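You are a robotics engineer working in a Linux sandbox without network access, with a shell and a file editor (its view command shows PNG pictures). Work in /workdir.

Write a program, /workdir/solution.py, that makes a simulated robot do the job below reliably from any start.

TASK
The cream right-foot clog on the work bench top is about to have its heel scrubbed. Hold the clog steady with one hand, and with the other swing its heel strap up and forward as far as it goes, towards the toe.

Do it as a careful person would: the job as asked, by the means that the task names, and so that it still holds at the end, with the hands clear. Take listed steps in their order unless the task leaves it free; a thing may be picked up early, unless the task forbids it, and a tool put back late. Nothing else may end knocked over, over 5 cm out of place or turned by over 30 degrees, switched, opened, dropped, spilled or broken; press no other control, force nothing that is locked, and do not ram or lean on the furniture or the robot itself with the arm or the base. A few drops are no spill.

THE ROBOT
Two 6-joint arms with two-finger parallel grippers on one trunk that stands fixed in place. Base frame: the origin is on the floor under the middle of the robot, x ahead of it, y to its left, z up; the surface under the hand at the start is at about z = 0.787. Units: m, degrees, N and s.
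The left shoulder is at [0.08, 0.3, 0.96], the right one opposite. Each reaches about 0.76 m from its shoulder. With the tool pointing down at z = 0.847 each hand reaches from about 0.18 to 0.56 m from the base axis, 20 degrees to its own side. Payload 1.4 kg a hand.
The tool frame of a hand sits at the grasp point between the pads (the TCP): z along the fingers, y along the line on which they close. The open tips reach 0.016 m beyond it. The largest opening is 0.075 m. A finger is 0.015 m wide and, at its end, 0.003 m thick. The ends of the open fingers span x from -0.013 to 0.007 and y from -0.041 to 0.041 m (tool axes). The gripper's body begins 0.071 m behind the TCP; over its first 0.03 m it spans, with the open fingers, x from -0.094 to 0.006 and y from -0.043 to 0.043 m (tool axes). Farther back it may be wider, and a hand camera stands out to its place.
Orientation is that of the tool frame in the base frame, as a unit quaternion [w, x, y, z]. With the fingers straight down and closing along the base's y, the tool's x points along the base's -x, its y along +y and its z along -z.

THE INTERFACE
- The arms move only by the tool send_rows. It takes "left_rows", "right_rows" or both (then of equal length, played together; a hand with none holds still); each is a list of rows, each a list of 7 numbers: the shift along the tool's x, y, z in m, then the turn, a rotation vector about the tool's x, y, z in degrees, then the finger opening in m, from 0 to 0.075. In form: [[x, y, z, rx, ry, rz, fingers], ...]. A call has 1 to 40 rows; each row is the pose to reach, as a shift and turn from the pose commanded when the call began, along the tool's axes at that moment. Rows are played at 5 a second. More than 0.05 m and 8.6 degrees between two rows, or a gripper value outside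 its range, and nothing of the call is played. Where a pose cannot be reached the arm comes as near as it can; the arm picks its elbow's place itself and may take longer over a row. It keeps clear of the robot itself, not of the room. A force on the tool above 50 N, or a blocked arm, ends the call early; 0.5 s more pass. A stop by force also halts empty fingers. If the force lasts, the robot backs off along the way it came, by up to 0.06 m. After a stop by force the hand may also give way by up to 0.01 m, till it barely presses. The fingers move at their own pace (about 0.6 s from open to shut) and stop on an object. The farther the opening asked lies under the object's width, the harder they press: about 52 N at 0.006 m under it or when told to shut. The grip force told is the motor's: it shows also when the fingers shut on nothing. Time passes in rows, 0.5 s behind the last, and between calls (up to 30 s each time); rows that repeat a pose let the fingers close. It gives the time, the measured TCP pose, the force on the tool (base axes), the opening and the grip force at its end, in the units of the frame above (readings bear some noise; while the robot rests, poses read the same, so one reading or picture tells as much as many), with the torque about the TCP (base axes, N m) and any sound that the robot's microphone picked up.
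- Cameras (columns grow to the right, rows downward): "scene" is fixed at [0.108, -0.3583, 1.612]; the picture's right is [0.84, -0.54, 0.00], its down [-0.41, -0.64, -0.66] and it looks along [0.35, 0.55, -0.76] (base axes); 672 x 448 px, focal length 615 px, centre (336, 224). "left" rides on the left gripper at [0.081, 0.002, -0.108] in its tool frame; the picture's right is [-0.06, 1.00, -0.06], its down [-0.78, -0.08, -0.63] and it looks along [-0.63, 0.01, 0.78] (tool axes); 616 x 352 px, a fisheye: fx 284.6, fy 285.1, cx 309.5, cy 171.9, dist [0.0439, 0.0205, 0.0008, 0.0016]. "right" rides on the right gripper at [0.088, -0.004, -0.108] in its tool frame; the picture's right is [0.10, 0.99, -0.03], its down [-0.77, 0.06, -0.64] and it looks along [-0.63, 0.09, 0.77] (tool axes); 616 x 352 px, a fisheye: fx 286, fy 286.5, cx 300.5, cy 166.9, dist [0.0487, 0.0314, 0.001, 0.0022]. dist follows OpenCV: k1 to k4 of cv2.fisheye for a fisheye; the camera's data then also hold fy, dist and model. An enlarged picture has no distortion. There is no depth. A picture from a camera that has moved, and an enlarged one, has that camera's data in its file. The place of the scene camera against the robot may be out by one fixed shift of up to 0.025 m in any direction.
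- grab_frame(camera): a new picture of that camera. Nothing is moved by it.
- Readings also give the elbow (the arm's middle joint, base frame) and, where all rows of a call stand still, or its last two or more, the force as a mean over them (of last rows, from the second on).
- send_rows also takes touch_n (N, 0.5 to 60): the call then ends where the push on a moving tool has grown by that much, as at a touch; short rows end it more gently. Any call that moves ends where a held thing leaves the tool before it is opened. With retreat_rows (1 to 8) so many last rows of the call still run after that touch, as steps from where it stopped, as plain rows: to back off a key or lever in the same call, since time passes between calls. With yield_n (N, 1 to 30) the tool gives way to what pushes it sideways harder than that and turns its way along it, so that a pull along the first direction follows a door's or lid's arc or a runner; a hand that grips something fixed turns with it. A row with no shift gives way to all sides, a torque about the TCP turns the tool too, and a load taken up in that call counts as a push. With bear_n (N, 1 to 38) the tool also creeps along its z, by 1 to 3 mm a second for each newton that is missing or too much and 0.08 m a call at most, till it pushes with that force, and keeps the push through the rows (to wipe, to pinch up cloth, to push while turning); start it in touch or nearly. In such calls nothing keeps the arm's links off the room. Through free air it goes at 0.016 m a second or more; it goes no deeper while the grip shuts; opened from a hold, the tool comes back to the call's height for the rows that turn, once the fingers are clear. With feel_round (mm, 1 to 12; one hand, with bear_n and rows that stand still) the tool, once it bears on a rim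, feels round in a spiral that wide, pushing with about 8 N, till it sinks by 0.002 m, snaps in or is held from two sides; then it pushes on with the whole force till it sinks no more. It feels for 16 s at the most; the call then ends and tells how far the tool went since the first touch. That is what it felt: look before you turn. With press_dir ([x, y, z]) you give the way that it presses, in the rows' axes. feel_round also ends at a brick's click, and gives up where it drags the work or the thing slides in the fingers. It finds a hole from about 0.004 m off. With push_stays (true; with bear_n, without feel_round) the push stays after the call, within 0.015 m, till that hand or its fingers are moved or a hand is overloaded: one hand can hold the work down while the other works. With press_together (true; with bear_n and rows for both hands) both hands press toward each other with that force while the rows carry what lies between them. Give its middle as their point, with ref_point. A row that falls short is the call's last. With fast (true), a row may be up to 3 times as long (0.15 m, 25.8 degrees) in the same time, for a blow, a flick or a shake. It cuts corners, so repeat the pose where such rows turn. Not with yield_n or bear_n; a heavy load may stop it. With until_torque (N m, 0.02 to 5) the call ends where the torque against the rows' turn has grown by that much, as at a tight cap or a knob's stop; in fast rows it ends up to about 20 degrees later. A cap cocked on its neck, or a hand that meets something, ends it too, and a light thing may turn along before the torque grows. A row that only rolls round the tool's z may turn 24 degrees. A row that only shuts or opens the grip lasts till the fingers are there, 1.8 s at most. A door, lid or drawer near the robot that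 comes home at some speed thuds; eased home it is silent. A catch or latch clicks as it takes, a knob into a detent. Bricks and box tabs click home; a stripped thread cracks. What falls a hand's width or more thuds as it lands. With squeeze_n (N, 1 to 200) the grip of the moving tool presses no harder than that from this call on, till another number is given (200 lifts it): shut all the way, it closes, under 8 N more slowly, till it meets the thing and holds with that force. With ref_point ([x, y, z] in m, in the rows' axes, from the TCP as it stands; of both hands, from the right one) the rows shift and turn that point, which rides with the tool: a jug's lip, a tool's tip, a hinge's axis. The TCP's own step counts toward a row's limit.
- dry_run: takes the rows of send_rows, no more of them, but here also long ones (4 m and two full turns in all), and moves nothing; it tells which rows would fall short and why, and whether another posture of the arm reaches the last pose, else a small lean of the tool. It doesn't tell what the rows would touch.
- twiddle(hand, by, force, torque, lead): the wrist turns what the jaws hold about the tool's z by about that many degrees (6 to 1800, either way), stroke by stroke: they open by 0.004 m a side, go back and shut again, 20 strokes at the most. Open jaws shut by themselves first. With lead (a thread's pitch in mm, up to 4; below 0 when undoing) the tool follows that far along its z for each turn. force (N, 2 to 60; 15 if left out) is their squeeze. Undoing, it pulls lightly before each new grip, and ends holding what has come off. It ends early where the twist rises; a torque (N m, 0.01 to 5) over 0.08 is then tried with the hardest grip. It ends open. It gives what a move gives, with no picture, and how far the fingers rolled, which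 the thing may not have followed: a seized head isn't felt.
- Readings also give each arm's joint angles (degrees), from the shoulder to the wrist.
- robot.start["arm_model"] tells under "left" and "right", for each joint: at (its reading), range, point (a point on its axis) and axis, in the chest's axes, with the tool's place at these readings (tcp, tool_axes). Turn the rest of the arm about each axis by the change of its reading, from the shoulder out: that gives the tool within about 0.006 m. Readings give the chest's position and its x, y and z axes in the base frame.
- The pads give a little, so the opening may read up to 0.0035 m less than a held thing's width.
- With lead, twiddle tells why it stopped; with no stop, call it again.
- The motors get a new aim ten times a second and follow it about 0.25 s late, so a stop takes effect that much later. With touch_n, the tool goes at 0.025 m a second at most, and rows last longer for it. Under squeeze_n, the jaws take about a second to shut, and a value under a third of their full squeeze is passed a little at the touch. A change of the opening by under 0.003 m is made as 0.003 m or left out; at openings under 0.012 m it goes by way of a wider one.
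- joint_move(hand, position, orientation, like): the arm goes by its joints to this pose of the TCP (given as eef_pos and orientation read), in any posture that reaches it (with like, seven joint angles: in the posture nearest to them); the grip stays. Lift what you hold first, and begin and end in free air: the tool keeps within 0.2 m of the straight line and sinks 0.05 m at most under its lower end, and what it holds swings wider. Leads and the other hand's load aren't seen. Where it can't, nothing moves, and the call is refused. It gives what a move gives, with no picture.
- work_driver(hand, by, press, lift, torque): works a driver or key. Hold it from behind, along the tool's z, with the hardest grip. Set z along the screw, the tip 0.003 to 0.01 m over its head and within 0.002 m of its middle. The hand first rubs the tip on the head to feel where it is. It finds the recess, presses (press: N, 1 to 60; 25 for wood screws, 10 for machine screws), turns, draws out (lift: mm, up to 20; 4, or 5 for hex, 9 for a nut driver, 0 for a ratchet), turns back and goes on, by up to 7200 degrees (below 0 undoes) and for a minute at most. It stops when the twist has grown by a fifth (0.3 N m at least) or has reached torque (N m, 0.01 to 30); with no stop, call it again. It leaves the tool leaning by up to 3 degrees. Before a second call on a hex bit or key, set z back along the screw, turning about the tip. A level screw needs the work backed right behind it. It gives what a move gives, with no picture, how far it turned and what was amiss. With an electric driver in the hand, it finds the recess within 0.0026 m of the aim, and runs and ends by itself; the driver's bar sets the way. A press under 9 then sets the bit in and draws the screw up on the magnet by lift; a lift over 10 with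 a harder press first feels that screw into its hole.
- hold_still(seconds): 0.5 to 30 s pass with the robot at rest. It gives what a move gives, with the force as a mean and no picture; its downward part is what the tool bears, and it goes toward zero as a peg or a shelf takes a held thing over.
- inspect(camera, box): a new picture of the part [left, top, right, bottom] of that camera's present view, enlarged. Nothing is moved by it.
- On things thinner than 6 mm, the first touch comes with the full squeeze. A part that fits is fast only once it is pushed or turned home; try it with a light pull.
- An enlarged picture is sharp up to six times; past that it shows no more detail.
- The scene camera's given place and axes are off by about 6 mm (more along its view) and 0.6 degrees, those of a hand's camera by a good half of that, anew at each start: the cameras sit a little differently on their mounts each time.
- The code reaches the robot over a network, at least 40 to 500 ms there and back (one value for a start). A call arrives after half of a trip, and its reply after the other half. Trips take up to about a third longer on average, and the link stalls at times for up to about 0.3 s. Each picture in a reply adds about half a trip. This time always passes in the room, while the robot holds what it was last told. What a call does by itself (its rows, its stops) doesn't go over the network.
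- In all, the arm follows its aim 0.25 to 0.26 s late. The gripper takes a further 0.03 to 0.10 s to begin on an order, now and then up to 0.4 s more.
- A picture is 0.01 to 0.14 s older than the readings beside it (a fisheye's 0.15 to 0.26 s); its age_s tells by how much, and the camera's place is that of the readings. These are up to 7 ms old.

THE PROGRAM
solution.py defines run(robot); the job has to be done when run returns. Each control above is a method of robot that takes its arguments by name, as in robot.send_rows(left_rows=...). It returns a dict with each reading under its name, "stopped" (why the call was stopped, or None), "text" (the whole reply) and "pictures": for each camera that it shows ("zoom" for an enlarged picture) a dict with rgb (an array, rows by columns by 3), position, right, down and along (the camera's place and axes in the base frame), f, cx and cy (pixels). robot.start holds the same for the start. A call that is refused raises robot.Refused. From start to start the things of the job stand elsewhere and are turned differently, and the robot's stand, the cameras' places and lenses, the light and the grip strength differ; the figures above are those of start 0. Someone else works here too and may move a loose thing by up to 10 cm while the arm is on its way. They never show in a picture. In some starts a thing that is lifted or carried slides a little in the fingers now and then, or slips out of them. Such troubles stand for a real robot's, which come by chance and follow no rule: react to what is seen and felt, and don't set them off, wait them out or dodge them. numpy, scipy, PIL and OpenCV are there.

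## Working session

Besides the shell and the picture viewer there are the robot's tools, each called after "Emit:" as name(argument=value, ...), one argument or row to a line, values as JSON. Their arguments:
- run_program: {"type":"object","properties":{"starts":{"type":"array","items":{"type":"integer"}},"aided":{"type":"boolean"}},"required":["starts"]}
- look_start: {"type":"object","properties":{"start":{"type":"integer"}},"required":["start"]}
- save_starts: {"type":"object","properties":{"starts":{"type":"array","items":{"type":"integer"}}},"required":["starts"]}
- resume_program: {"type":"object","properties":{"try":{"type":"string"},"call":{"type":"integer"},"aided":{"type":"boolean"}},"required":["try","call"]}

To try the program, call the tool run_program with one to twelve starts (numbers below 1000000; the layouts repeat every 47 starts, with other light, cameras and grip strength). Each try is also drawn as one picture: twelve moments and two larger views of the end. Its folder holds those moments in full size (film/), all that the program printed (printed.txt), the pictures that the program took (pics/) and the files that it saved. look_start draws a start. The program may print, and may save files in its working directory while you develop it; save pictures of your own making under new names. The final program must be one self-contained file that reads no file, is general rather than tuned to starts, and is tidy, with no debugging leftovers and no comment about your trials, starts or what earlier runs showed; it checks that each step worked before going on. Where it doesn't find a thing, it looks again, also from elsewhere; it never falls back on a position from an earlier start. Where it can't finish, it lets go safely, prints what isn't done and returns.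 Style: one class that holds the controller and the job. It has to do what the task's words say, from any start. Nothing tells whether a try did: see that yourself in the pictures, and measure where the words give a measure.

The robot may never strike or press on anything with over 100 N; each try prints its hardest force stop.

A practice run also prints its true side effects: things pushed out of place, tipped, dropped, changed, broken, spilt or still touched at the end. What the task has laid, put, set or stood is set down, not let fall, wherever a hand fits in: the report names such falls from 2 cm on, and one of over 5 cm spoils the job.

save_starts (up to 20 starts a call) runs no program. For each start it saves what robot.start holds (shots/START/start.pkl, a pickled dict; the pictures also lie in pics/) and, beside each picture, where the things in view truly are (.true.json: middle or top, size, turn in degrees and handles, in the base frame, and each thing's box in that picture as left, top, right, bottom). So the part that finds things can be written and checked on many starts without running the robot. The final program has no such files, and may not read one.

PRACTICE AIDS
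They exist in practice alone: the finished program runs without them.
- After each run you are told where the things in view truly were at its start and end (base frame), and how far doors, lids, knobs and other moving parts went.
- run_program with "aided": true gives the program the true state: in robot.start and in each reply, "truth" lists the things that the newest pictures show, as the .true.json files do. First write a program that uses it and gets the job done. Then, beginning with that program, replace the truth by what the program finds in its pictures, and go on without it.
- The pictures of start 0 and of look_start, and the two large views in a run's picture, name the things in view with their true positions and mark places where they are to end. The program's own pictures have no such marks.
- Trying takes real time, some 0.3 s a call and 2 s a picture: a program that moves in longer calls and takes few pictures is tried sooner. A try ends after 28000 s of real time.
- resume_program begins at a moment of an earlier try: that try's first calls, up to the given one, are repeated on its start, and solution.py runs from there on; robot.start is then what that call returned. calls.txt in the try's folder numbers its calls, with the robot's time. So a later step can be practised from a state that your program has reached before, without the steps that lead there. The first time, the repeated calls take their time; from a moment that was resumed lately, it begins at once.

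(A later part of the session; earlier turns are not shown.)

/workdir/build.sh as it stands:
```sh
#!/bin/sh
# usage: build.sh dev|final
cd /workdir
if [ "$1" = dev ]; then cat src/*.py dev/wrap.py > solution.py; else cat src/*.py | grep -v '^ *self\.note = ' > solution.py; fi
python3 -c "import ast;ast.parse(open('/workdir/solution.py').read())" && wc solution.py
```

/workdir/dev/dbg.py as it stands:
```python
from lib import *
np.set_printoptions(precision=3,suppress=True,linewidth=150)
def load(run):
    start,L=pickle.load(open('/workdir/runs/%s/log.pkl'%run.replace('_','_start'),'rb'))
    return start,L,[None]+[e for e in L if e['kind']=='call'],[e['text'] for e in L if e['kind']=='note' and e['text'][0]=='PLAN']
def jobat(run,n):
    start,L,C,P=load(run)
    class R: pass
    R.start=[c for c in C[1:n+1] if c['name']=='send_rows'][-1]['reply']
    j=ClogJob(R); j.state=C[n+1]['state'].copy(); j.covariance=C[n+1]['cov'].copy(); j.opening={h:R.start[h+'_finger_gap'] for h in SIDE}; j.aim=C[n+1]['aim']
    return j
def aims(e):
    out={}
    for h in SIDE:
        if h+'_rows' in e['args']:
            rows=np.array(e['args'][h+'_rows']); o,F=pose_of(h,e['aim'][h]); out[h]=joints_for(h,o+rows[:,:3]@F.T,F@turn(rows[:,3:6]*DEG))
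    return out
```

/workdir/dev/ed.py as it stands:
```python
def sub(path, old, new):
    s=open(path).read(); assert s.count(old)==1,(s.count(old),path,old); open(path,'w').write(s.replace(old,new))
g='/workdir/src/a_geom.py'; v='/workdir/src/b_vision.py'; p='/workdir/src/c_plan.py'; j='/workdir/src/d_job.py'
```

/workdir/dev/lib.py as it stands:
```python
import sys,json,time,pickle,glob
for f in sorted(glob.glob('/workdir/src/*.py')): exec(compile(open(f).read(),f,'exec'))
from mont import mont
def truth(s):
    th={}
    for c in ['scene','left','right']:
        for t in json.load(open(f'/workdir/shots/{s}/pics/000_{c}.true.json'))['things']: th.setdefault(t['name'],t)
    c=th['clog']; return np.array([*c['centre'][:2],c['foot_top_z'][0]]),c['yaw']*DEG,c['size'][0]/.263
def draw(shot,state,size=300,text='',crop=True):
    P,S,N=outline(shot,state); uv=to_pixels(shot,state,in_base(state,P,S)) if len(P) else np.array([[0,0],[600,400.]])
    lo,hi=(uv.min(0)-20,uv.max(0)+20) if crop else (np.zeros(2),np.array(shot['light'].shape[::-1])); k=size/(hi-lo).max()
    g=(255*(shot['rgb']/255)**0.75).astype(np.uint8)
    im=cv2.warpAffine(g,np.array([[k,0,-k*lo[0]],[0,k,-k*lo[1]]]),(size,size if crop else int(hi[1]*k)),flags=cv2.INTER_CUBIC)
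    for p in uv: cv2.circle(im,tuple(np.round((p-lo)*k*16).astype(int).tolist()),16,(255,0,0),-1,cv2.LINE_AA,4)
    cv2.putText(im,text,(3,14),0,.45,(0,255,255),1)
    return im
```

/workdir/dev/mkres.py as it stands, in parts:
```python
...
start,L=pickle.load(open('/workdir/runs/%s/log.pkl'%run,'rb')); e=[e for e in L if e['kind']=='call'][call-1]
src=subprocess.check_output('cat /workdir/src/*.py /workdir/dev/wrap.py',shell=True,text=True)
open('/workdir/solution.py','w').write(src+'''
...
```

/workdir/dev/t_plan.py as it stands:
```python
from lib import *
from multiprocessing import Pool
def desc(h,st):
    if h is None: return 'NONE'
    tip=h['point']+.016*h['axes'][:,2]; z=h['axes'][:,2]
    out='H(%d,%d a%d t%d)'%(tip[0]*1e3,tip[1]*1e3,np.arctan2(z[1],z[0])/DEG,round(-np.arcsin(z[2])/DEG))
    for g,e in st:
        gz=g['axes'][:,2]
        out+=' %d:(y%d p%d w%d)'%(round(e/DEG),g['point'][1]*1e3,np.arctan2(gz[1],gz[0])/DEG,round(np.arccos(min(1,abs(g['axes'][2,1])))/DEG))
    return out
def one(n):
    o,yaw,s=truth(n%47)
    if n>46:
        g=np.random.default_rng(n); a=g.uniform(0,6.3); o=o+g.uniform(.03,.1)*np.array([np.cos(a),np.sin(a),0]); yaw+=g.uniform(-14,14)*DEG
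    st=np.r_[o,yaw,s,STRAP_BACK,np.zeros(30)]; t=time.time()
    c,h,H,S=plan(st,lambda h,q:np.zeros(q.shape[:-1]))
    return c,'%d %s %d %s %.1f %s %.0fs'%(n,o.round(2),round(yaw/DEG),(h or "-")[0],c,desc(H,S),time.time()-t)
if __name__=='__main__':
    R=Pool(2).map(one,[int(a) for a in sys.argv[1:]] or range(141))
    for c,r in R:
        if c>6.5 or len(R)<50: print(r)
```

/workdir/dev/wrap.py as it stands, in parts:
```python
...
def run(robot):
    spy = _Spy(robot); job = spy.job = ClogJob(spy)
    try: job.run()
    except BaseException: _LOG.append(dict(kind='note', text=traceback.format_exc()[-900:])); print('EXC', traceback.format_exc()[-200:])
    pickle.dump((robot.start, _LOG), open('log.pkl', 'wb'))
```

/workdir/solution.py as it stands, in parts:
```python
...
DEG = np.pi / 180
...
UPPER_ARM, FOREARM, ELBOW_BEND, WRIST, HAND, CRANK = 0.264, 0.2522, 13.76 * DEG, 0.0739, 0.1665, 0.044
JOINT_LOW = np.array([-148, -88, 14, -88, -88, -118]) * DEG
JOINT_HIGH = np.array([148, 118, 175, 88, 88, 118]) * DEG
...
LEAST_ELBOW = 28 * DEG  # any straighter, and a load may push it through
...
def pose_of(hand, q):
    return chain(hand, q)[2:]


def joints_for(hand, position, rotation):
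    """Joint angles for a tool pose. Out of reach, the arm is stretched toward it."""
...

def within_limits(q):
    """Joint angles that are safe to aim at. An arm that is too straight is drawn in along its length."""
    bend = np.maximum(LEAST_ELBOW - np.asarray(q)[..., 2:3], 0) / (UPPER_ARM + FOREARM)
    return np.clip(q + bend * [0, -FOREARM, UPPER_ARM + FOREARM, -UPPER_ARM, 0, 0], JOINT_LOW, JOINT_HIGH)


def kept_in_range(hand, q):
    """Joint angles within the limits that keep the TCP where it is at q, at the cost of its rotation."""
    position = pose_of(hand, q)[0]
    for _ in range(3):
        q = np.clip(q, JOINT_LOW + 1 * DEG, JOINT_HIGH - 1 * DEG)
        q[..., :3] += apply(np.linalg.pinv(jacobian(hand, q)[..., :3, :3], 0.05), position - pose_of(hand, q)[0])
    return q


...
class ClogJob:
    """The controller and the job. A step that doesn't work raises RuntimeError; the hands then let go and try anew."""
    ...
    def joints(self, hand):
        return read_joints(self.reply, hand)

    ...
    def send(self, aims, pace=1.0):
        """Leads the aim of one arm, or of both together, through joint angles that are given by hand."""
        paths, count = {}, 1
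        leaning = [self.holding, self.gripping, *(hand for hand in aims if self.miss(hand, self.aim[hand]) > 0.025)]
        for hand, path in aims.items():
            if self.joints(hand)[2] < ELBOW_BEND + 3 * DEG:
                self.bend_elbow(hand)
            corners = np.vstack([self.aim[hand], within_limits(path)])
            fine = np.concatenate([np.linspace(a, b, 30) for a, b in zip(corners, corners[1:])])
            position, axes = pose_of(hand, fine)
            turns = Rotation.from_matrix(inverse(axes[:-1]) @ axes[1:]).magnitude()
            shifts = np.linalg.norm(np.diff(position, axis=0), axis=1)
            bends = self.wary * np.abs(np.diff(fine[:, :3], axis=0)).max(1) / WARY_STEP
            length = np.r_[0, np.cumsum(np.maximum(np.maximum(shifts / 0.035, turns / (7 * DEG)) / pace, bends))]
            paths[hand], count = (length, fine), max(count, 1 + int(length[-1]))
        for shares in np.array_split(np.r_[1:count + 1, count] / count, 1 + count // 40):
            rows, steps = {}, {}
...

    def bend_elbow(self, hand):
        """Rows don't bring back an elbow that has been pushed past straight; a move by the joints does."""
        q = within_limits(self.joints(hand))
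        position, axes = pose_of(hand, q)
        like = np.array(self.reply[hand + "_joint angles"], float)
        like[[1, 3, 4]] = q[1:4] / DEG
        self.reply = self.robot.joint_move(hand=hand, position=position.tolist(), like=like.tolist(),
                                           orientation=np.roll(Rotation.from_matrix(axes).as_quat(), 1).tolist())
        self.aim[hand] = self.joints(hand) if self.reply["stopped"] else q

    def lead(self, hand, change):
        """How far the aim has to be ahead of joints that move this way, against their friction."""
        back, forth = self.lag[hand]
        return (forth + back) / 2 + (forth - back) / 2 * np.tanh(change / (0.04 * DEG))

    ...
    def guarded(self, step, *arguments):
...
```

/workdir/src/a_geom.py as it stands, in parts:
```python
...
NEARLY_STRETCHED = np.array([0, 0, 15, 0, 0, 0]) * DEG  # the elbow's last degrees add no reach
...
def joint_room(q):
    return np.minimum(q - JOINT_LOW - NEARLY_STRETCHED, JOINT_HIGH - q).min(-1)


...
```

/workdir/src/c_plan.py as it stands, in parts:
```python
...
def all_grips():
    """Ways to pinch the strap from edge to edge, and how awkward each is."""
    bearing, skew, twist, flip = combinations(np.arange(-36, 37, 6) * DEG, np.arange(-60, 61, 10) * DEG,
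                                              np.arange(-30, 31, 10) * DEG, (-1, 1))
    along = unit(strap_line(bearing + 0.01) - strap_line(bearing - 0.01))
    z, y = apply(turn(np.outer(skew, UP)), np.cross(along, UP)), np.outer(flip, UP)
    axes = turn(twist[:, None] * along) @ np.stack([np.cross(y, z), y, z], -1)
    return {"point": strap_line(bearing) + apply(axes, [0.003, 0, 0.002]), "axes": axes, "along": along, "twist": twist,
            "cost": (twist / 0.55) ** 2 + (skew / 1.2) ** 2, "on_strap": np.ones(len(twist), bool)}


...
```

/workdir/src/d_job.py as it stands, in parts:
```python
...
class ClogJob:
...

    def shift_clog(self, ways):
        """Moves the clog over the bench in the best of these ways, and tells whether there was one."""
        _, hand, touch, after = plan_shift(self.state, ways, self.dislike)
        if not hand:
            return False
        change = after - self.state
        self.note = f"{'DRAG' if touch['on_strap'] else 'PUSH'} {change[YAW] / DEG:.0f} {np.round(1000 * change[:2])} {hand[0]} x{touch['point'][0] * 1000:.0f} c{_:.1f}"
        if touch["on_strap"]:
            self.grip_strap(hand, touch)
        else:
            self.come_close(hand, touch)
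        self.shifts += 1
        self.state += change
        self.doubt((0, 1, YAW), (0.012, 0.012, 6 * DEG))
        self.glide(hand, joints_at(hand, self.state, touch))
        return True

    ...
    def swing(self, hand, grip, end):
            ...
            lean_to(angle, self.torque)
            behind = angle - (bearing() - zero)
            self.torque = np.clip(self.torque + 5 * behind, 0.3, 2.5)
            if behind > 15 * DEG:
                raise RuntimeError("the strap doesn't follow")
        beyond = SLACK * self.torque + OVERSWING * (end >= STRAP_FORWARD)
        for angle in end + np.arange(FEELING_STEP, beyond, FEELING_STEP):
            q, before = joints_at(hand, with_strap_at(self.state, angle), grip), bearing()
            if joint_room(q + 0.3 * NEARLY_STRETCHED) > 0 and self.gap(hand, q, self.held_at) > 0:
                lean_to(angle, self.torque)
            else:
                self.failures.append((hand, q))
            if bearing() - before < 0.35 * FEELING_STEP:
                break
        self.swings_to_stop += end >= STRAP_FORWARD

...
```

Emit:
resume_program(
  try="046_start3009",
  call=66,
)

```text
start 3009: the program ran to its end; ended at 106 s after 4 calls; force stops 0; side effects: clog strap is still touched; clog is still touched; picture: runs/060_start3009/film.png
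truly, at the start (base frame, m): clog middle [0.756, -0.116, 0.778], turned -71.0 degrees; right heel strap middle [0.73, -0.047, 0.803], turned to 22.0 degrees (shut 8.0, open 135.0)
truly, at the end (base frame, m): clog middle [0.756, -0.119, 0.782], turned -70.0 degrees; right heel strap middle [0.752, -0.134, 0.828], turned to 130.8 degrees (shut 8.0, open 135.0); shoe brush middle [0.878, -0.378, 0.746], turned 30.0 degrees; cleaning cloth middle [0.978, -0.267, 0.74], its own corners [[0.881, -0.158, 0.738], [0.966, -0.399, 0.743], [0.965, -0.391, 0.756], [0.89, -0.159, 0.744]], 49% lying open; plastic tub middle [1.028, -0.088, 0.756], turned -63.0 degrees; detail brush middle [1.042, -0.062, 0.766], turned -65.0 degrees; whitener cap middle [1.114, -0.047, 0.824], turned -71.0 degrees; whitener bottle middle [1.114, -0.047, 0.782], turned -71.0 degrees; shoe cleaner bottle middle [1.116, 0.003, 0.813], turned -83.0 degrees; flip lid middle [1.104, 0.032, 0.89], turned to 172.0 degrees (shut 0.0, open 175.0)
truly, parts that move: right heel strap turns from 8 (shut) to 135 (open) degrees: 22 at the start, 22 to 130.8 on the way, 130.8 at the end; flip lid turns from 0 (shut) to 175 (open) degrees: 172 at the start, 172 to 172 on the way, 172 at the end
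0.07 [-1.1 60.9 63.1 -3.  36.9 21.8] [ 0.9 90.8  8.  28.6 39.3 21.5] [0.7215, -0.1719, 0.8289] [26.5, -1.5, 2.1] None 102.6 []
0.14 [-5.9 47.3 81.6 -5.8 40.9 18.6] [ 0.9 90.8  8.  28.6 39.3 21.5] [0.7215, -0.1719, 0.8288] [27.2, -0.6, 2.7] None 103.6 []
0.2 [-10.7  31.3  78.4  15.9  44.9  14.9] [ 0.9 90.8  8.  28.6 39.3 21.5] [0.7215, -0.1719, 0.8288] [26.8, -1.0, 2.3] None 104.5 []
0.3 [-20.5  25.9  51.9  54.8  52.5   5.5] [ 0.9 90.8  8.  28.6 39.3 21.5] [0.7215, -0.1719, 0.8288] [27.0, -0.3, 2.8] None 105.6 []
```

```bash
cd /workdir && ./build.sh final
```

```text
 1322  8555 69111 solution.py
```

```bash
cd /workdir/dev && python3 - <<'E'
from ed import *
s=open(j).read()
a=s.index('    def bend_elbow'); b=s.index('    def lead(')
open(j,'w').write(s[:a]+s[b:])
sub(j,'''            if self.joints(hand)[2] < ELBOW_BEND + 3 * DEG:
                self.bend_elbow(hand)
            corners = np.vstack([self.aim[hand], within_limits(path)])
''','''            corners = np.vstack([self.aim[hand], *freeing_nod(self.joints(hand)), within_limits(path)])
''')
s=open(g).read()
a=s.index('def within_limits'); b=s.index('def kept_in_range')
open(g,'w').write(s[:a]+'''def with_elbow_at(q, angle):
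    """Joint angles that draw a nearly straight arm in, or stretch it, along its length."""
    return q + (angle - q[..., 2:3]) / (UPPER_ARM + FOREARM) * [0, -FOREARM, UPPER_ARM + FOREARM, -UPPER_ARM, 0, 0]


def within_limits(path):
    q = np.asarray(path)
    return np.clip(with_elbow_at(q, np.maximum(q[..., 2:3], LEAST_ELBOW)), JOINT_LOW, JOINT_HIGH)


def freeing_nod(q):
    """Aims that bring back an elbow that has been pushed past straight: the stretched arm nods about its TCP."""
    nodded = with_elbow_at(q, ELBOW_BEND) + np.array([0, -7, 0, 23, 0, 0]) * DEG
    return [with_elbow_at(q, ELBOW_BEND), nodded, within_limits(nodded)] if q[2] < ELBOW_BEND else []


'''+s[b:])
E
cd ..; ./build.sh final; cat > dev/e_bend.py <<'E'


def run(robot):
    robot.start["pictures"] = robot.grab_frame(camera="scene")["pictures"]
    job = ClogJob(robot)
    job.opening = {"left": 0.0, "right": 0.042}
    job.wary = True
    def show(t): print(t, (job.joints("right") / DEG).round(1), (job.aim["right"] / DEG).round(1), job.reply["right_eef_pos"], job.reply["right_wrist_force"], job.reply["stopped"], job.reply["time_s"])
    p, a = pose_of("right", job.joints("right"))
    for k in range(3):
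        job.guarded(job.send, {"right": job.joints("right")}, 0.4)
        show("nod")
        if job.joints("right")[2] > 17 * DEG: break
    job.guarded(job.move, "right", joints_for("right", p - np.outer([0.02, 0.04, 0.07], a[:, 2]), a), 0.4)
    show("back")
E
cat dev/e_bend.py >> solution.py
```

```text
 1320  8537 68804 solution.py
```

Emit:
resume_program(
  try="046_start3009",
  call=66,
)

```text
start 3009: the program ran to its end; ended at 117 s after 3 calls; force stops 0; side effects: clog is still touched; picture: runs/061_start3009/film.png
truly, at the start (base frame, m): clog middle [0.756, -0.116, 0.778], turned -71.0 degrees; right heel strap middle [0.73, -0.047, 0.803], turned to 22.0 degrees (shut 8.0, open 135.0)
truly, at the end (base frame, m): clog middle [0.759, -0.118, 0.779], turned -70.0 degrees; right heel strap middle [0.76, -0.132, 0.826], turned to 130.8 degrees (shut 8.0, open 135.0); shoe brush middle [0.878, -0.378, 0.746], turned 30.0 degrees; cleaning cloth middle [0.978, -0.267, 0.74], its own corners [[0.881, -0.158, 0.738], [0.966, -0.399, 0.743], [0.965, -0.391, 0.756], [0.89, -0.159, 0.744]], 49% lying open; plastic tub middle [1.028, -0.088, 0.756], turned -63.0 degrees; detail brush middle [1.042, -0.062, 0.766], turned -65.0 degrees; whitener bottle middle [1.114, -0.047, 0.782], turned -71.0 degrees; whitener cap middle [1.114, -0.047, 0.824], turned -71.0 degrees; shoe cleaner bottle middle [1.116, 0.003, 0.813], turned -83.0 degrees; flip lid middle [1.104, 0.032, 0.89], turned to 172.0 degrees (shut 0.0, open 175.0)
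truly, parts that move: right heel strap turns from 8 (shut) to 135 (open) degrees: 22 at the start, 22 to 130.8 on the way, 130.8 at the end; flip lid turns from 0 (shut) to 175 (open) degrees: 172 at the start, 172 to 172 on the way, 172 at the end
nod [ 2.6 81.4 27.5 11.9 32.1 24.7] [ 2.9 81.9 28.   9.7 33.4 24.3] [0.7421, -0.1647, 0.8377] [-6.8, -0.2, 1.0] None 108.7
back [-1.5 61.  63.6 -2.  35.3 22.1] [-1.3 60.3 63.5 -3.3 37.2 21.6] [0.6958, -0.2068, 0.8562] [6.0, 0.7, -1.9] None 116.7
```

```bash
cd /workdir && ./build.sh final
```

```text
 1320  8537 68804 solution.py
```

```bash
cd /workdir; cd dev; export OMP_NUM_THREADS=1 OPENBLAS_NUM_THREADS=1; python3 - <<'E'
from ed import *
sub(j,'''            corners = np.vstack([self.aim[hand], *freeing_nod(self.joints(hand)), within_limits(path)])
''','''            empty = self.reply[hand + "_finger_gap"] < self.opening[hand] + 0.003
            corners = np.vstack([self.aim[hand], *freeing_nod(self.joints(hand)) * empty, within_limits(path)])
''')
sub(j,"if joint_room(q + 0.3 * NEARLY_STRETCHED) > 0 and","if joint_room(q + NEARLY_STRETCHED) > 0 and")
E
cat sum.py; cat t_plan2.py; ls *.txt *.pkl
```

```text
from lib import *
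from t_plan import desc
LIM=int(__import__("os").environ.get("LIM",460))
def summ(run):
    start,L=pickle.load(open(run+'/log.pkl','rb')); out=run.split('start')[1]+':'; n=0; T=None; sw=[]; shares=[]; t=0; tq=[]
    def tru(r,T):
        t={x['name']:x for x in r.get('truth',[])}; T=dict(T or {}); T.update(t); return T
    T=tru(start,None)
    def flush():
        nonlocal out,sw
        if sw:
            a=np.array(sw); out+=' [s%.0f tilt%d mv%d yw%d tq%.1f F%d g%.0f-%.0f]'%(a[-1,0],a[:,1].max(),np.linalg.norm(a[:,2:4]-a[0,2:4],axis=1).max()*1e3,abs((a[:,4]-a[0,4]+180)%360-180).max(),np.median(a[1:,5]) if len(a)>1 else 0,a[:,6].max(),a[:,7].min()*1e3,a[:,7].max()*1e3); sw=[]
    for e in L:
        if e['kind']=='call':
            n+=1; r=e['reply']; T0=T; T=tru(r,T); t=r.get('time_s',t)
            if 'clog' in T0 and 'swing' not in e['stack']:
                d=np.linalg.norm(np.subtract(T['clog']['centre'],T0['clog']['centre']))
                if d>.004: out+=' (%d %s MOVED %d %d)'%(n,e['stack'][-2 if e['stack'][-1]=='move' else -1],d*1e3,(T['clog']['yaw']-T0['clog']['yaw']+180)%360-180)
            if e['name']!='send_rows': continue
            h=[k[:-5] for k in e['args'] if k.endswith('t_rows')][0]
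            if 'right heel strap' in T and ('swing' in e['stack'] or e['stack'][-2:]==['grip_strap','set_fingers']):
                c,s=T['clog'],T['right heel strap']; F=np.array(r.get(h+'_mean force',r[h+'_wrist_force'])); M=np.array(r[h+'_moment']); tcp=pose_of(h,read_joints(r,h)+e['state'][OFFSET[h]])[0]
                sw.append([s['now'],c['tilt'],*c['centre'][:2],c['yaw'],-(M+np.cross(tcp-s['pivot'],F))@s['axis'],np.linalg.norm(F),r[h+'_finger_gap']])
            else: flush()
        elif e['kind']=='look':
            if e['ok']: shares.append(e['share'])
            else: out+=' (%d BADLOOK %s %.2f)'%(n,e['camera'],e['share'])
            st=e['state']
        elif e['kind']=='note':
            x=e['text']
            if x[0]=='PLAN': out+=' %s %.1f %s'%(x[1][0],x[4],desc(*x[2:4]))
            elif not x.startswith('want'): flush(); out+=' <%d %s>'%(n,(x[8:] if x.startswith('SETB') else x).replace('the ','')[:60 if x.startswith('SETB') else 900])
            elif ' torque ' in x: tq.append(float(x.split()[5]))
    print(out[:LIM],'| fit%.2f T%.1f est%.0f true%.0f n%d %ds'%(min(shares),np.median(tq or [0]),st[STRAP]/DEG,T['right heel strap']['now'],n,t))
for run in sys.argv[1:]: summ(run)
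from t_plan import *
def kind(h): return '-' if h is None else {5.5:'rim',8:'bed',10:'up'}[float(h['light'])]
def two(n):
    o,yaw,s=truth(n%47)
    st=np.r_[o,yaw,s,STRAP_BACK if n<47 else 80*DEG,np.zeros(30)]; t=time.time()
    c,h,H,S=plan(st,lambda h,q:np.zeros(q.shape[:-1]))
    return c,kind(H),(h or '-')[0]+desc(H,S),time.time()-t
if __name__=='__main__':
    R=Pool(2).map(two,range(94)); pickle.dump(R,open('/tmp/%s.pkl'%sys.argv[1],'wb'))
    for part in (R[:47],R[47:]):
        print('cost',np.percentile([r[0] for r in part],[25,50,75,90,100]).round(1),np.unique([r[1] for r in part],return_counts=True),'time',np.percentile([r[3] for r in part],[50,100]))
bench_out.pkl
plans.pklls: cannot access '*.txt': No such file or directory
```

```bash
cd /workdir/dev; export OMP_NUM_THREADS=1 OPENBLAS_NUM_THREADS=1; cat > tw.py <<'E'
from dbg import *
import glob, collections
D=collections.defaultdict(list)
for f in sorted(glob.glob('/workdir/runs/0[234]*/log.pkl')):
    run=f.split('/')[-2].replace('start','')
    try: st,L,C,P=load(run)
    except Exception: continue
    strokes=[]; T={}; cur=None
    for e in L:
        if e['kind']=='note' and e['text'][0]=='PLAN': strokes=list(e['text'][3]); cur=None
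        if e['kind']=='call':
            T.update({x['name']:x for x in e['reply'].get('truth',[])})
            if e['name']!='send_rows' or 'clog' not in T: continue
            h=[k[:-5] for k in e['args'] if k.endswith('t_rows')][0]
            if e['stack'][-2:]==['grip_strap','set_fingers'] and 'shift_clog' not in e['stack'] and strokes and 'twist' in strokes[0][0]:
                cur=[run,1,0]; D[round(abs(strokes.pop(0)[0]['twist'])/DEG)].append(cur)
            if cur and ('swing' in e['stack'] or e['stack'][-2:]==['grip_strap','set_fingers']):
                cur[1]=min(cur[1],e['reply'][h+'_finger_gap']); cur[2]=max(cur[2],T['clog']['tilt'])
for w in sorted(D): print(w,len(D[w]),'collapsed',[(r[0],round(r[2])) for r in D[w] if r[1]<0.014],'tilt>10',[(r[0],round(r[2])) for r in D[w] if r[2]>10 and r[1]>=0.014])
E
python3 tw.py; python3 t_plan2.py base; python3 - <<'E'
import pickle
R=pickle.load(open('/tmp/base.pkl','rb'))
for n,r in enumerate(R):
    if 'w30' in r[2] or 'w-30' in r[2] or r[0]>8: print(n,round(r[0],1),r[1],r[2])
E
```

```text
0 88 collapsed [] tilt>10 []
10 100 collapsed [('037_2019', 6)] tilt>10 []
20 34 collapsed [] tilt>10 []
30 14 collapsed [] tilt>10 []
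cost [ 3.   3.6  5.1  6.3 11. ] (array(['rim', 'up'], dtype='<U3'), array([ 7, 40])) time [ 6.96545458 15.48432636]
cost [1.1 1.3 3.  3.7 4.8] (array(['bed', 'rim', 'up'], dtype='<U3'), array([40,  3,  4])) time [1.75914836 9.06710005]
1 11.0 rim lH(-113,0 a35 t18) 64:(y-43 p82 w30) 135:(y-29 p64 w10)
21 6.4 rim rH(-111,-4 a20 t18) 93:(y35 p-64 w0) 121:(y34 p-85 w20) 135:(y33 p-98 w30)
30 9.9 up rH(4,0 a180 t35) 66:(y-42 p94 w30) 80:(y-43 p82 w10)
49 3.3 bed rH(-100,0 a-80 t40) 108:(y-41 p73 w30) 135:(y-26 p44 w10)
50 3.7 bed rH(-100,0 a-20 t70) 108:(y35 p-53 w30) 135:(y21 p-44 w0)
68 3.2 bed rH(-100,0 a20 t50) 121:(y34 p-84 w10) 135:(y33 p-98 w30)
85 3.4 bed lH(-100,0 a100 t30) 108:(y-38 p48 w30) 135:(y-32 p23 w10)
87 2.9 bed rH(-86,0 a-100 t40) 108:(y-41 p73 w30) 135:(y-26 p34 w0)
```

```bash
cd /workdir/dev; export OMP_NUM_THREADS=1 OPENBLAS_NUM_THREADS=1; python3 - <<'E'
from ed import *
sub(p,"np.arange(-30, 31, 10) * DEG, (-1, 1))","np.arange(-22.5, 23, 7.5) * DEG, (-1, 1))")
E
python3 t_plan2.py w22; python3 - <<'E'
import pickle
B=pickle.load(open('/tmp/base.pkl','rb')); R=pickle.load(open('/tmp/w22.pkl','rb'))
for n,(b,r) in enumerate(zip(B,R)):
    if r[0]>b[0]+0.3 or r[0]>7: print(n,round(b[0],1),round(r[0],1),r[1],r[2])
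E
```

```text
cost [ 3.1  3.5  4.9  6.3 11.2] (array(['rim', 'up'], dtype='<U3'), array([ 7, 40])) time [ 6.85825849 26.9902699 ]
cost [1.1 1.2 2.7 3.9 4.7] (array(['bed', 'rim', 'up'], dtype='<U3'), array([38,  3,  6])) time [1.73302436 8.49977875]
1 11.0 11.2 rim lH(-113,0 a35 t18) 50:(y-40 p94 w23) 135:(y-29 p64 w0)
8 8.0 7.8 up lH(4,0 a-160 t35) 80:(y35 p-64 w8)
13 7.3 7.1 up lH(4,0 a180 t50) 66:(y37 p-87 w8) 80:(y38 p-77 w0)
30 9.9 9.4 up rH(4,0 a180 t35) 80:(y-40 p94 w23)
38 5.0 6.1 up rH(4,0 a180 t50) 80:(y-40 p83 w0)
85 3.4 4.5 up rH(44,0 a180 t35) 108:(y-41 p73 w0) 135:(y-35 p90 w15)
```

```bash
cd /workdir/dev; python3 - <<'E'
from ed import *
sub(p,"np.arange(-22.5, 23, 7.5) * DEG, (-1, 1))","np.linspace(-20, 20, 7) * DEG, (-1, 1))")
sub('/workdir/dev/wrap.py',"    pickle.dump((robot.start, _LOG), open('log.pkl', 'wb'))","""    shots = [e for e in _LOG if e['kind'] == 'call' and e['reply'].get('pictures')]
    for e in shots[45:]: e['reply'] = {**e['reply'], 'pictures': {}}
    pickle.dump((robot.start, _LOG), open('log.pkl', 'wb'))""")
E
cd ..; ./build.sh dev
```

```text
 1367  8839 71600 solution.py
```

Emit:
run_program(
  starts=[2069,3009,2067,4043,4072,4063,4050,4055,4080,4090],
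  aided=true,
)

```text
start 2069: the program ran to its end; ended at 463 s after 220 calls; force stops 0; side effects: none; picture: runs/062_start2069/film.png
truly, at the start (base frame, m): clog middle [0.756, -0.116, 0.778], turned -71.0 degrees; right heel strap middle [0.73, -0.047, 0.803], turned to 22.0 degrees (shut 8.0, open 135.0)
truly, at the end (base frame, m): clog middle [0.731, -0.096, 0.778], turned -59.0 degrees; right heel strap middle [0.738, -0.112, 0.822], turned to 135.0 degrees (shut 8.0, open 135.0)
truly, parts that move: right heel strap turns from 8 (shut) to 135 (open) degrees: 22 at the start, 22 to 135 on the way, 135 at the end; polish drawer slides from 0 (shut) to 318 (open) mm: 0 at the start, 0 to 0 on the way, 0 at the end; brush drawer slides from 0 (shut) to 318 (open) mm: 0 at the start, 0 to 0 on the way, 0 at the end; flip lid turns from 0 (shut) to 175 (open) degrees: 172 at the start, 172 to 172 on the way, 172 at the end
Setback: the clog isn't seen where it was
Setback: the strap doesn't follow
Setback: the clog isn't held steady
The heel strap is right forward.

start 3009: the program ran to its end; ended at 235 s after 145 calls; force stops 0; side effects: none; picture: runs/062_start3009/film.png
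truly, at the start (base frame, m): clog middle [0.756, -0.116, 0.778], turned -71.0 degrees; right heel strap middle [0.73, -0.047, 0.803], turned to 22.0 degrees (shut 8.0, open 135.0)
truly, at the end (base frame, m): clog middle [0.762, -0.134, 0.778], turned -68.0 degrees; right heel strap middle [0.767, -0.151, 0.822], turned to 135.0 degrees (shut 8.0, open 135.0)
truly, parts that move: right heel strap turns from 8 (shut) to 135 (open) degrees: 22 at the start, 22 to 135 on the way, 135 at the end; polish drawer slides from 0 (shut) to 318 (open) mm: 0 at the start, 0 to 0 on the way, 0 at the end; brush drawer slides from 0 (shut) to 318 (open) mm: 0 at the start, 0 to 0 on the way, 0 at the end; flip lid turns from 0 (shut) to 175 (open) degrees: 172 at the start, 172 to 172 on the way, 172 at the end
Setback: out of reach, approached as far as the arm can: row 12 (row 12: the arm would meet the other arm; short by 0.004 m and 0.0 degrees)
Setback: the clog isn't seen where it was
The heel strap is right forward.

start 2067: the program ran to its end; ended at 236 s after 139 calls; force stops 0; side effects: none; picture: runs/062_start2067/film.png
truly, at the start (base frame, m): clog middle [0.43, -0.062, 0.846], turned -138.0 degrees; right heel strap middle [0.491, -0.005, 0.875], turned to 22.0 degrees (shut 8.0, open 135.0)
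truly, at the end (base frame, m): clog middle [0.44, -0.054, 0.846], turned -139.0 degrees; right heel strap middle [0.424, -0.065, 0.896], turned to 135.0 degrees (shut 8.0, open 135.0)
truly, parts that move: right heel strap turns from 8 (shut) to 135 (open) degrees: 22 at the start, 21.9 to 135 on the way, 135 at the end; polish drawer slides from 0 (shut) to 358 (open) mm: 0 at the start, 0 to 0 on the way, 0 at the end; brush drawer slides from 0 (shut) to 358 (open) mm: 0 at the start, 0 to 0 on the way, 0 at the end
Setback: out of reach, approached as far as the arm can: row 18 (row 18: the arm would meet the other arm; short by 0.036 m and 5.0 degrees)
Setback: out of reach, approached as far as the arm can: row 12 (row 12: the arm would meet the other arm; short by 0.026 m and 7.0 degrees)
The heel strap is right forward.

start 4043: the program ran to its end; ended at 136 s after 75 calls; force stops 0; side effects: none; picture: runs/062_start4043/film.png
truly, at the start (base frame, m): clog middle [0.756, -0.116, 0.778], turned -71.0 degrees; right heel strap middle [0.73, -0.047, 0.803], turned to 22.0 degrees (shut 8.0, open 135.0); polish drawer middle [0.573, -0.221, 0.623], slid to 0.0 (shut 0.0, open 0.318)
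truly, at the end (base frame, m): clog middle [0.758, -0.113, 0.778], turned -69.0 degrees; right heel strap middle [0.763, -0.13, 0.822], turned to 135.0 degrees (shut 8.0, open 135.0)
truly, parts that move: right heel strap turns from 8 (shut) to 135 (open) degrees: 22 at the start, 21.9 to 135 on the way, 135 at the end; polish drawer slides from 0 (shut) to 318 (open) mm: 0 at the start, 0 to 0 on the way, 0 at the end; brush drawer slides from 0 (shut) to 318 (open) mm: 0 at the start, 0 to 0 on the way, 0 at the end; flip lid turns from 0 (shut) to 175 (open) degrees: 172 at the start, 172 to 172 on the way, 172 at the end
The heel strap is right forward.

start 4072: the program ran to its end; ended at 291 s after 172 calls; force stops 0; side effects: none; picture: runs/062_start4072/film.png
truly, at the start (base frame, m): clog middle [0.574, 0.123, 0.852], turned -171.0 degrees; right heel strap middle [0.655, 0.138, 0.88], turned to 22.0 degrees (shut 8.0, open 135.0); brush drawer middle [0.567, 0.318, 0.681], slid to 0.0273 (shut 0.0, open 0.354)
truly, at the end (base frame, m): clog middle [0.582, 0.129, 0.852], turned -168.0 degrees; right heel strap middle [0.563, 0.127, 0.901], turned to 135.0 degrees (shut 8.0, open 135.0)
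truly, parts that move: right heel strap turns from 8 (shut) to 135 (open) degrees: 22 at the start, 22 to 135 on the way, 135 at the end; brush drawer slides from 0 (shut) to 354 (open) mm: 27.3 at the start, 27.3 to 27.3 on the way, 27.3 at the end
Setback: the left hand's place is out of reach
The heel strap is right forward.

start 4063: the program ran to its end; ended at 218 s after 134 calls; force stops 0; side effects: none; picture: runs/062_start4063/film.png
truly, at the start (base frame, m): clog middle [0.711, 0.011, 0.7], turned 30.0 degrees; right heel strap middle [0.645, -0.029, 0.727], turned to 22.0 degrees (shut 8.0, open 135.0)
truly, at the end (base frame, m): clog middle [0.631, 0.0, 0.7], turned 26.0 degrees; right heel strap middle [0.647, 0.005, 0.746], turned to 135.0 degrees (shut 8.0, open 135.0)
truly, parts that move: right heel strap turns from 8 (shut) to 135 (open) degrees: 22 at the start, 22 to 135 on the way, 135 at the end; flip lid turns from 0 (shut) to 175 (open) degrees: 172 at the start, 172 to 172 on the way, 172 at the end
Setback: the clog isn't seen where it was
The heel strap is right forward.

start 4050: the program ran to its end; ended at 282 s after 140 calls; force stops 0; side effects: none; picture: runs/062_start4050/film.png
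truly, at the start (base frame, m): clog middle [0.665, 0.152, 0.693], turned 99.0 degrees; right heel strap middle [0.678, 0.08, 0.718], turned to 22.0 degrees (shut 8.0, open 135.0); brush drawer middle [0.542, 0.397, 0.552], slid to 0.0 (shut 0.0, open 0.313)
truly, at the end (base frame, m): clog middle [0.671, 0.16, 0.693], turned 96.0 degrees; right heel strap middle [0.671, 0.177, 0.737], turned to 135.0 degrees (shut 8.0, open 135.0)
truly, parts that move: right heel strap turns from 8 (shut) to 135 (open) degrees: 22 at the start, 21.2 to 135 on the way, 135 at the end; brush drawer slides from 0 (shut) to 313 (open) mm: 0 at the start, 0 to 0 on the way, 0 at the end; polish drawer slides from 0 (shut) to 313 (open) mm: 0 at the start, 0 to 0 on the way, 0 at the end; flip lid turns from 0 (shut) to 175 (open) degrees: 172 at the start, 172 to 172 on the way, 172 at the end
Setback: the clog isn't seen where it was
Setback: no clear way for the left arm
The heel strap is right forward.

start 4055: the program ran to its end; ended at 288 s after 158 calls; force stops 0; side effects: none; picture: runs/062_start4055/film.png
truly, at the start (base frame, m): clog middle [0.613, 0.154, 0.773], turned 146.0 degrees; right heel strap middle [0.676, 0.114, 0.799], turned to 22.0 degrees (shut 8.0, open 135.0); brush drawer middle [0.548, 0.308, 0.618], slid to 0.0 (shut 0.0, open 0.321)
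truly, at the end (base frame, m): clog middle [0.625, 0.159, 0.773], turned 156.0 degrees; right heel strap middle [0.61, 0.167, 0.818], turned to 135.0 degrees (shut 8.0, open 135.0)
truly, parts that move: right heel strap turns from 8 (shut) to 135 (open) degrees: 22 at the start, 22 to 135 on the way, 135 at the end; brush drawer slides from 0 (shut) to 321 (open) mm: 0 at the start, 0 to 0 on the way, 0 at the end; polish drawer slides from 0 (shut) to 321 (open) mm: 0 at the start, 0 to 0 on the way, 0 at the end; flip lid turns from 0 (shut) to 175 (open) degrees: 172 at the start, 172 to 172 on the way, 172 at the end
The heel strap is right forward.

start 4080: the program ran to its end; ended at 283 s after 151 calls; force stops 0; side effects: none; picture: runs/062_start4080/film.png
truly, at the start (base frame, m): clog middle [0.55, -0.067, 0.706], turned -150.0 degrees; right heel strap middle [0.615, -0.027, 0.732], turned to 22.0 degrees (shut 8.0, open 135.0); brush drawer middle [0.452, 0.357, 0.559], slid to 0.0603 (shut 0.0, open 0.331)
truly, at the end (base frame, m): clog middle [0.523, -0.008, 0.706], turned -155.0 degrees; right heel strap middle [0.506, -0.014, 0.751], turned to 135.0 degrees (shut 8.0, open 135.0)
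truly, parts that move: right heel strap turns from 8 (shut) to 135 (open) degrees: 22 at the start, 21.4 to 135 on the way, 135 at the end; brush drawer slides from 0 (shut) to 331 (open) mm: 60.3 at the start, 60.3 to 60.3 on the way, 60.3 at the end
Setback: the clog isn't seen where it was
The heel strap is right forward.

start 4090: the program ran to its end; ended at 133 s after 78 calls; force stops 0; side effects: none; picture: runs/062_start4090/film.png
truly, at the start (base frame, m): clog middle [0.756, -0.116, 0.778], turned -71.0 degrees; right heel strap middle [0.73, -0.047, 0.803], turned to 22.0 degrees (shut 8.0, open 135.0)
truly, at the end (base frame, m): clog middle [0.754, -0.115, 0.778], turned -69.0 degrees; right heel strap middle [0.758, -0.132, 0.822], turned to 135.0 degrees (shut 8.0, open 135.0)
truly, parts that move: right heel strap turns from 8 (shut) to 135 (open) degrees: 22 at the start, 22 to 135 on the way, 135 at the end; polish drawer slides from 0 (shut) to 318 (open) mm: 0 at the start, 0 to 0 on the way, 0 at the end; brush drawer slides from 0 (shut) to 318 (open) mm: 0 at the start, 0 to 0 on the way, 0 at the end; flip lid turns from 0 (shut) to 175 (open) degrees: 172 at the start, 172 to 172 on the way, 172 at the end
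The heel strap is right forward.
```

```bash
cd /workdir; ./build.sh final; export OMP_NUM_THREADS=1 OPENBLAS_NUM_THREADS=1; LIM=1100 python3 dev/sum.py $(ls -dv runs/062_*)
```

```text
 1321  8546 68889 solution.py
2067: (0 BADLOOK search scene 0.38) (3 BADLOOK search scene 0.45) r 3.2 H(4,0 a180 t50) 80:(y-41 p73 w0) [s81 tilt0 mv2 yw2 tq1.3 F10 g21-22] l 2.0 H(-100,0 a40 t50) 107:(y-38 p52 w20) 135:(y-31 p34 w7) (64 hold_down MOVED 28 1) <66 out of reach, approached as far as arm can: row 18 (row 18: > (68 back_off MOVED 21 -1) l 2.3 H(-100,0 a39 t40) 121:(y-37 p49 w20) 135:(y-26 p44 w7) (84 hold_down MOVED 23 1) (85 travel MOVED 4 0) <86 out of reach, approached as far as arm can: row 12 (row 12: > (87 ease MOVED 8 0) (88 back_off MOVED 17 -1) r 2.5 H(52,0 a-160 t35) 135:(y-36 p80 w13) [s135 tilt2 mv2 yw2 tq1.2 F19 g22-22] <137 off [13]> <139 off [13]> | fit0.80 T1.0 est134 true135 n139 235s
2069: l 11.9 H(-113,0 a35 t18) 64:(y-35 p91 w20) 135:(y-29 p64 w13) (8 travel MOVED 56 1) (9 BADLOOK right 0.12) <9 clog isn't seen where it was> l 9.7 H(-111,-4 a20 t18) 78:(y-40 p83 w20) 135:(y-29 p64 w13) [s22 tilt12 mv8 yw5 tq1.3 F11 g16-17] <38 strap doesn't follow> (39 ease MOVED 48 -29) (40 set_fingers MOVED 33 7) (41 back_off MOVED 18 0) <49 PUSH 15 [13.  0.] r x93 c9.1> (59 glide MOVED 15 15) r 20.5 H(4,0 a100 t20) 55:(y-37 p59 w13) <66 DRAG 0 [-38.  12.] l x-96 c1.1> (78 glide MOVED 37 1) [s22 tilt0 mv0 yw0 tq0.0 F4 g20-20] r 12.1 H(4,0 a119 t20) 80:(y-41 p73 w7) [s22 tilt12 mv10 yw1 tq1.5 F12 g18-19] <113 clog isn't held steady> (115 set_fingers MOVED 5 0) (116 back_off MOVED 39 20) (117 BADLOOK left 0.27) (122 travel MOVED 6 2) l 5.7 H(-112,0 a0 t18) 53:(y-40 p83 w7) 135:(y-29 p64 w13) [s48 tilt0 mv2 yw1 tq1.9 F9 g19-20] [s135 tilt2 mv2 yw3 tq2.1 F14 g20-21] <193 off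 [68, 53]> <193 DRAG 0 [ 44. -19.] r x-90 c0.8> (206 glide MOVED 39 2) [s135 tilt0 mv0 yw0 tq0.0 F1 g20-20] <216 off [29, 35]> <220 off [29, 35]> | fit0.55 T1.9 est134 true135 n220 462s
3009: l 13.4 H(-109,-7 a40 t18) 36:(y-39 p104 w20) 64:(y-43 p82 w20) 135:(y-29 p64 w13) [s23 tilt4 mv4 yw1 tq1.7 F7 g18-18] [s57 tilt4 mv4 yw1 tq1.9 F10 g17-17] <60 out of reach, approached as far as arm can: row 12 (row 12: > (65 travel MOVED 92 1) (66 BADLOOK left 0.22) <66 clog isn't seen where it was> - 50.0 NONE <72 DRAG 0 [-5. 89.] r x-70 c0.0> (85 glide MOVED 77 -1) [s57 tilt1 mv0 yw0 tq0.0 F1 g19-19] l 9.5 H(-102,-1 a40 t18) 135:(y-36 p79 w0) [s135 tilt0 mv2 yw2 tq1.8 F17 g20-20] <143 off [16, 74]> <145 off [16, 74]> | fit0.68 T1.2 est135 true135 n145 234s
4043: l 13.0 H(-113,0 a35 t18) 64:(y-35 p91 w20) 135:(y-29 p74 w13) [s58 tilt1 mv2 yw2 tq0.9 F11 g19-19] [s135 tilt1 mv2 yw2 tq0.8 F12 g19-20] <73 off [4]> <75 off [4]> | fit0.63 T0.3 est134 true135 n75 135s
4050: l 8.4 H(4,0 a-140 t50) 80:(y38 p-77 w0) (8 travel MOVED 76 -1) (9 BADLOOK right 0.08) <9 clog isn't seen where it was> - 50.0 NONE <15 DRAG 0 [  5. -79.] l x-77 c1.0> (27 glide MOVED 73 1) [s21 tilt0 mv0 yw0 tq0.0 F5 g19-19] <33 no clear way for left arm> l 8.0 H(4,0 a-160 t50) 65:(y35 p-64 w7) 80:(y40 p-64 w20) [s67 tilt1 mv5 yw1 tq0.6 F17 g19-19] [s82 tilt0 mv0 yw0 tq0.7 F19 g17-18] r 4.0 H(-109,7 a-40 t26) 135:(y28 p-69 w7) [s135 tilt0 mv3 yw3 tq0.6 F8 g19-20] <138 off [13, 69]> <140 off [13, 69]> | fit0.73 T0.3 est135 true135 n140 281s
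4055: (7 BADLOOK scene 0.00) l 6.7 H(4,0 a180 t50) 51:(y37 p-87 w7) 80:(y38 p-77 w0) [s47 tilt2 mv2 yw2 tq1.9 F12 g18-20] [s80 tilt2 mv1 yw1 tq1.9 F13 g18-19] l 4.3 H(44,0 a160 t20) 135:(y27 p-80 w13) [s132 tilt3 mv9 yw8 tq1.9 F17 g19-22] l 2.7 H(52,0 a160 t20) 135:(y29 p-60 w20) [s135 tilt1 mv1 yw1 tq1.9 F13 g19-20] <156 off [15]> <158 off [15]> | fit0.51 T2.5 est133 true135 n158 287s
4063: (7 BADLOOK scene 0.00) r 8.0 H(-111,-4 a20 t18) 92:(y35 p-64 w0) 121:(y34 p-85 w13) 135:(y33 p-96 w20) [s89 tilt0 mv0 yw0 tq1.3 F12 g20-20] [s115 tilt0 mv3 yw2 tq1.4 F16 g20-20] [s131 tilt1 mv3 yw3 tq1.5 F17 g19-19] (84 travel MOVED 86 2) (86 BADLOOK scene 0.24) r 7.4 H(-100,0 a0 t60) 135:(y33 p-96 w20) (89 BADLOOK left 0.17) <89 clog isn't seen where it was> (90 BADLOOK search scene 0.47) (96 BADLOOK scene 0.00) r 1.0 H(-100,0 a0 t80) 135:(y27 p-79 w7) [s135 tilt0 mv1 yw0 tq1.5 F15 g20-20] (132 BADLOOK scene 0.00) <132 off [70, 4]> <134 off [70, 4]> | fit0.65 T0.6 est136 true135 n134 218s
4072: r 7.6 H(4,0 a180 t35) 51:(y-40 p94 w20) 80:(y-43 p82 w13) [s43 tilt0 mv0 yw1 tq1.2 F11 g20-20] <41 left hand's place is out of reach> r 7.7 H(4,0 a180 t35) 80:(y-40 p94 w20) [s83 tilt0 mv0 yw0 tq1.3 F12 g20-20] r 5.3 H(44,0 a160 t20) 109:(y-41 p73 w7) 122:(y-39 p63 w7) 135:(y-34 p59 w20) [s112 tilt0 mv2 yw1 tq1.2 F14 g20-20] [s124 tilt0 mv0 yw0 tq1.3 F10 g20-20] [s135 tilt2 mv2 yw2 tq1.2 F12 g21-21] <170 off [10]> <172 off [10]> | fit0.66 T1.1 est134 true135 n172 290s
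4080: (3 travel MOVED 72 -29) (4 BADLOOK right 0.49) <4 clog isn't seen where it was> <10 PUSH 15 [  2. -13.] l x93 c2.6> (22 glide MOVED 5 16) r 4.9 H(4,0 a180 t50) 80:(y-40 p83 w0) [s78 tilt0 mv0 yw1 tq0.6 F10 g20-20] l 2.3 H(-100,0 a100 t40) 121:(y35 p-64 w20) 135:(y26 p-59 w7) [s121 tilt0 mv1 yw1 tq0.6 F8 g20-20] [s135 tilt1 mv1 yw1 tq0.6 F8 g20-20] <130 PUSH 10 [ 3. -8.] l x100 c2.8> (142 glide MOVED 5 9) <149 off [64, 13]> <151 off [64, 13]> | fit0.56 T0.7 est135 true135 n151 282s
4090: l 12.4 H(-113,0 a35 t18) 64:(y-35 p91 w20) 135:(y-29 p64 w13) (29 set_fingers MOVED 5 1) [s58 tilt3 mv3 yw2 tq1.4 F9 g18-19] [s135 tilt1 mv1 yw1 tq1.4 F14 g20-20] <76 off [4]> <78 off [4]> | fit0.64 T0.8 est134 true135 n78 133s
```

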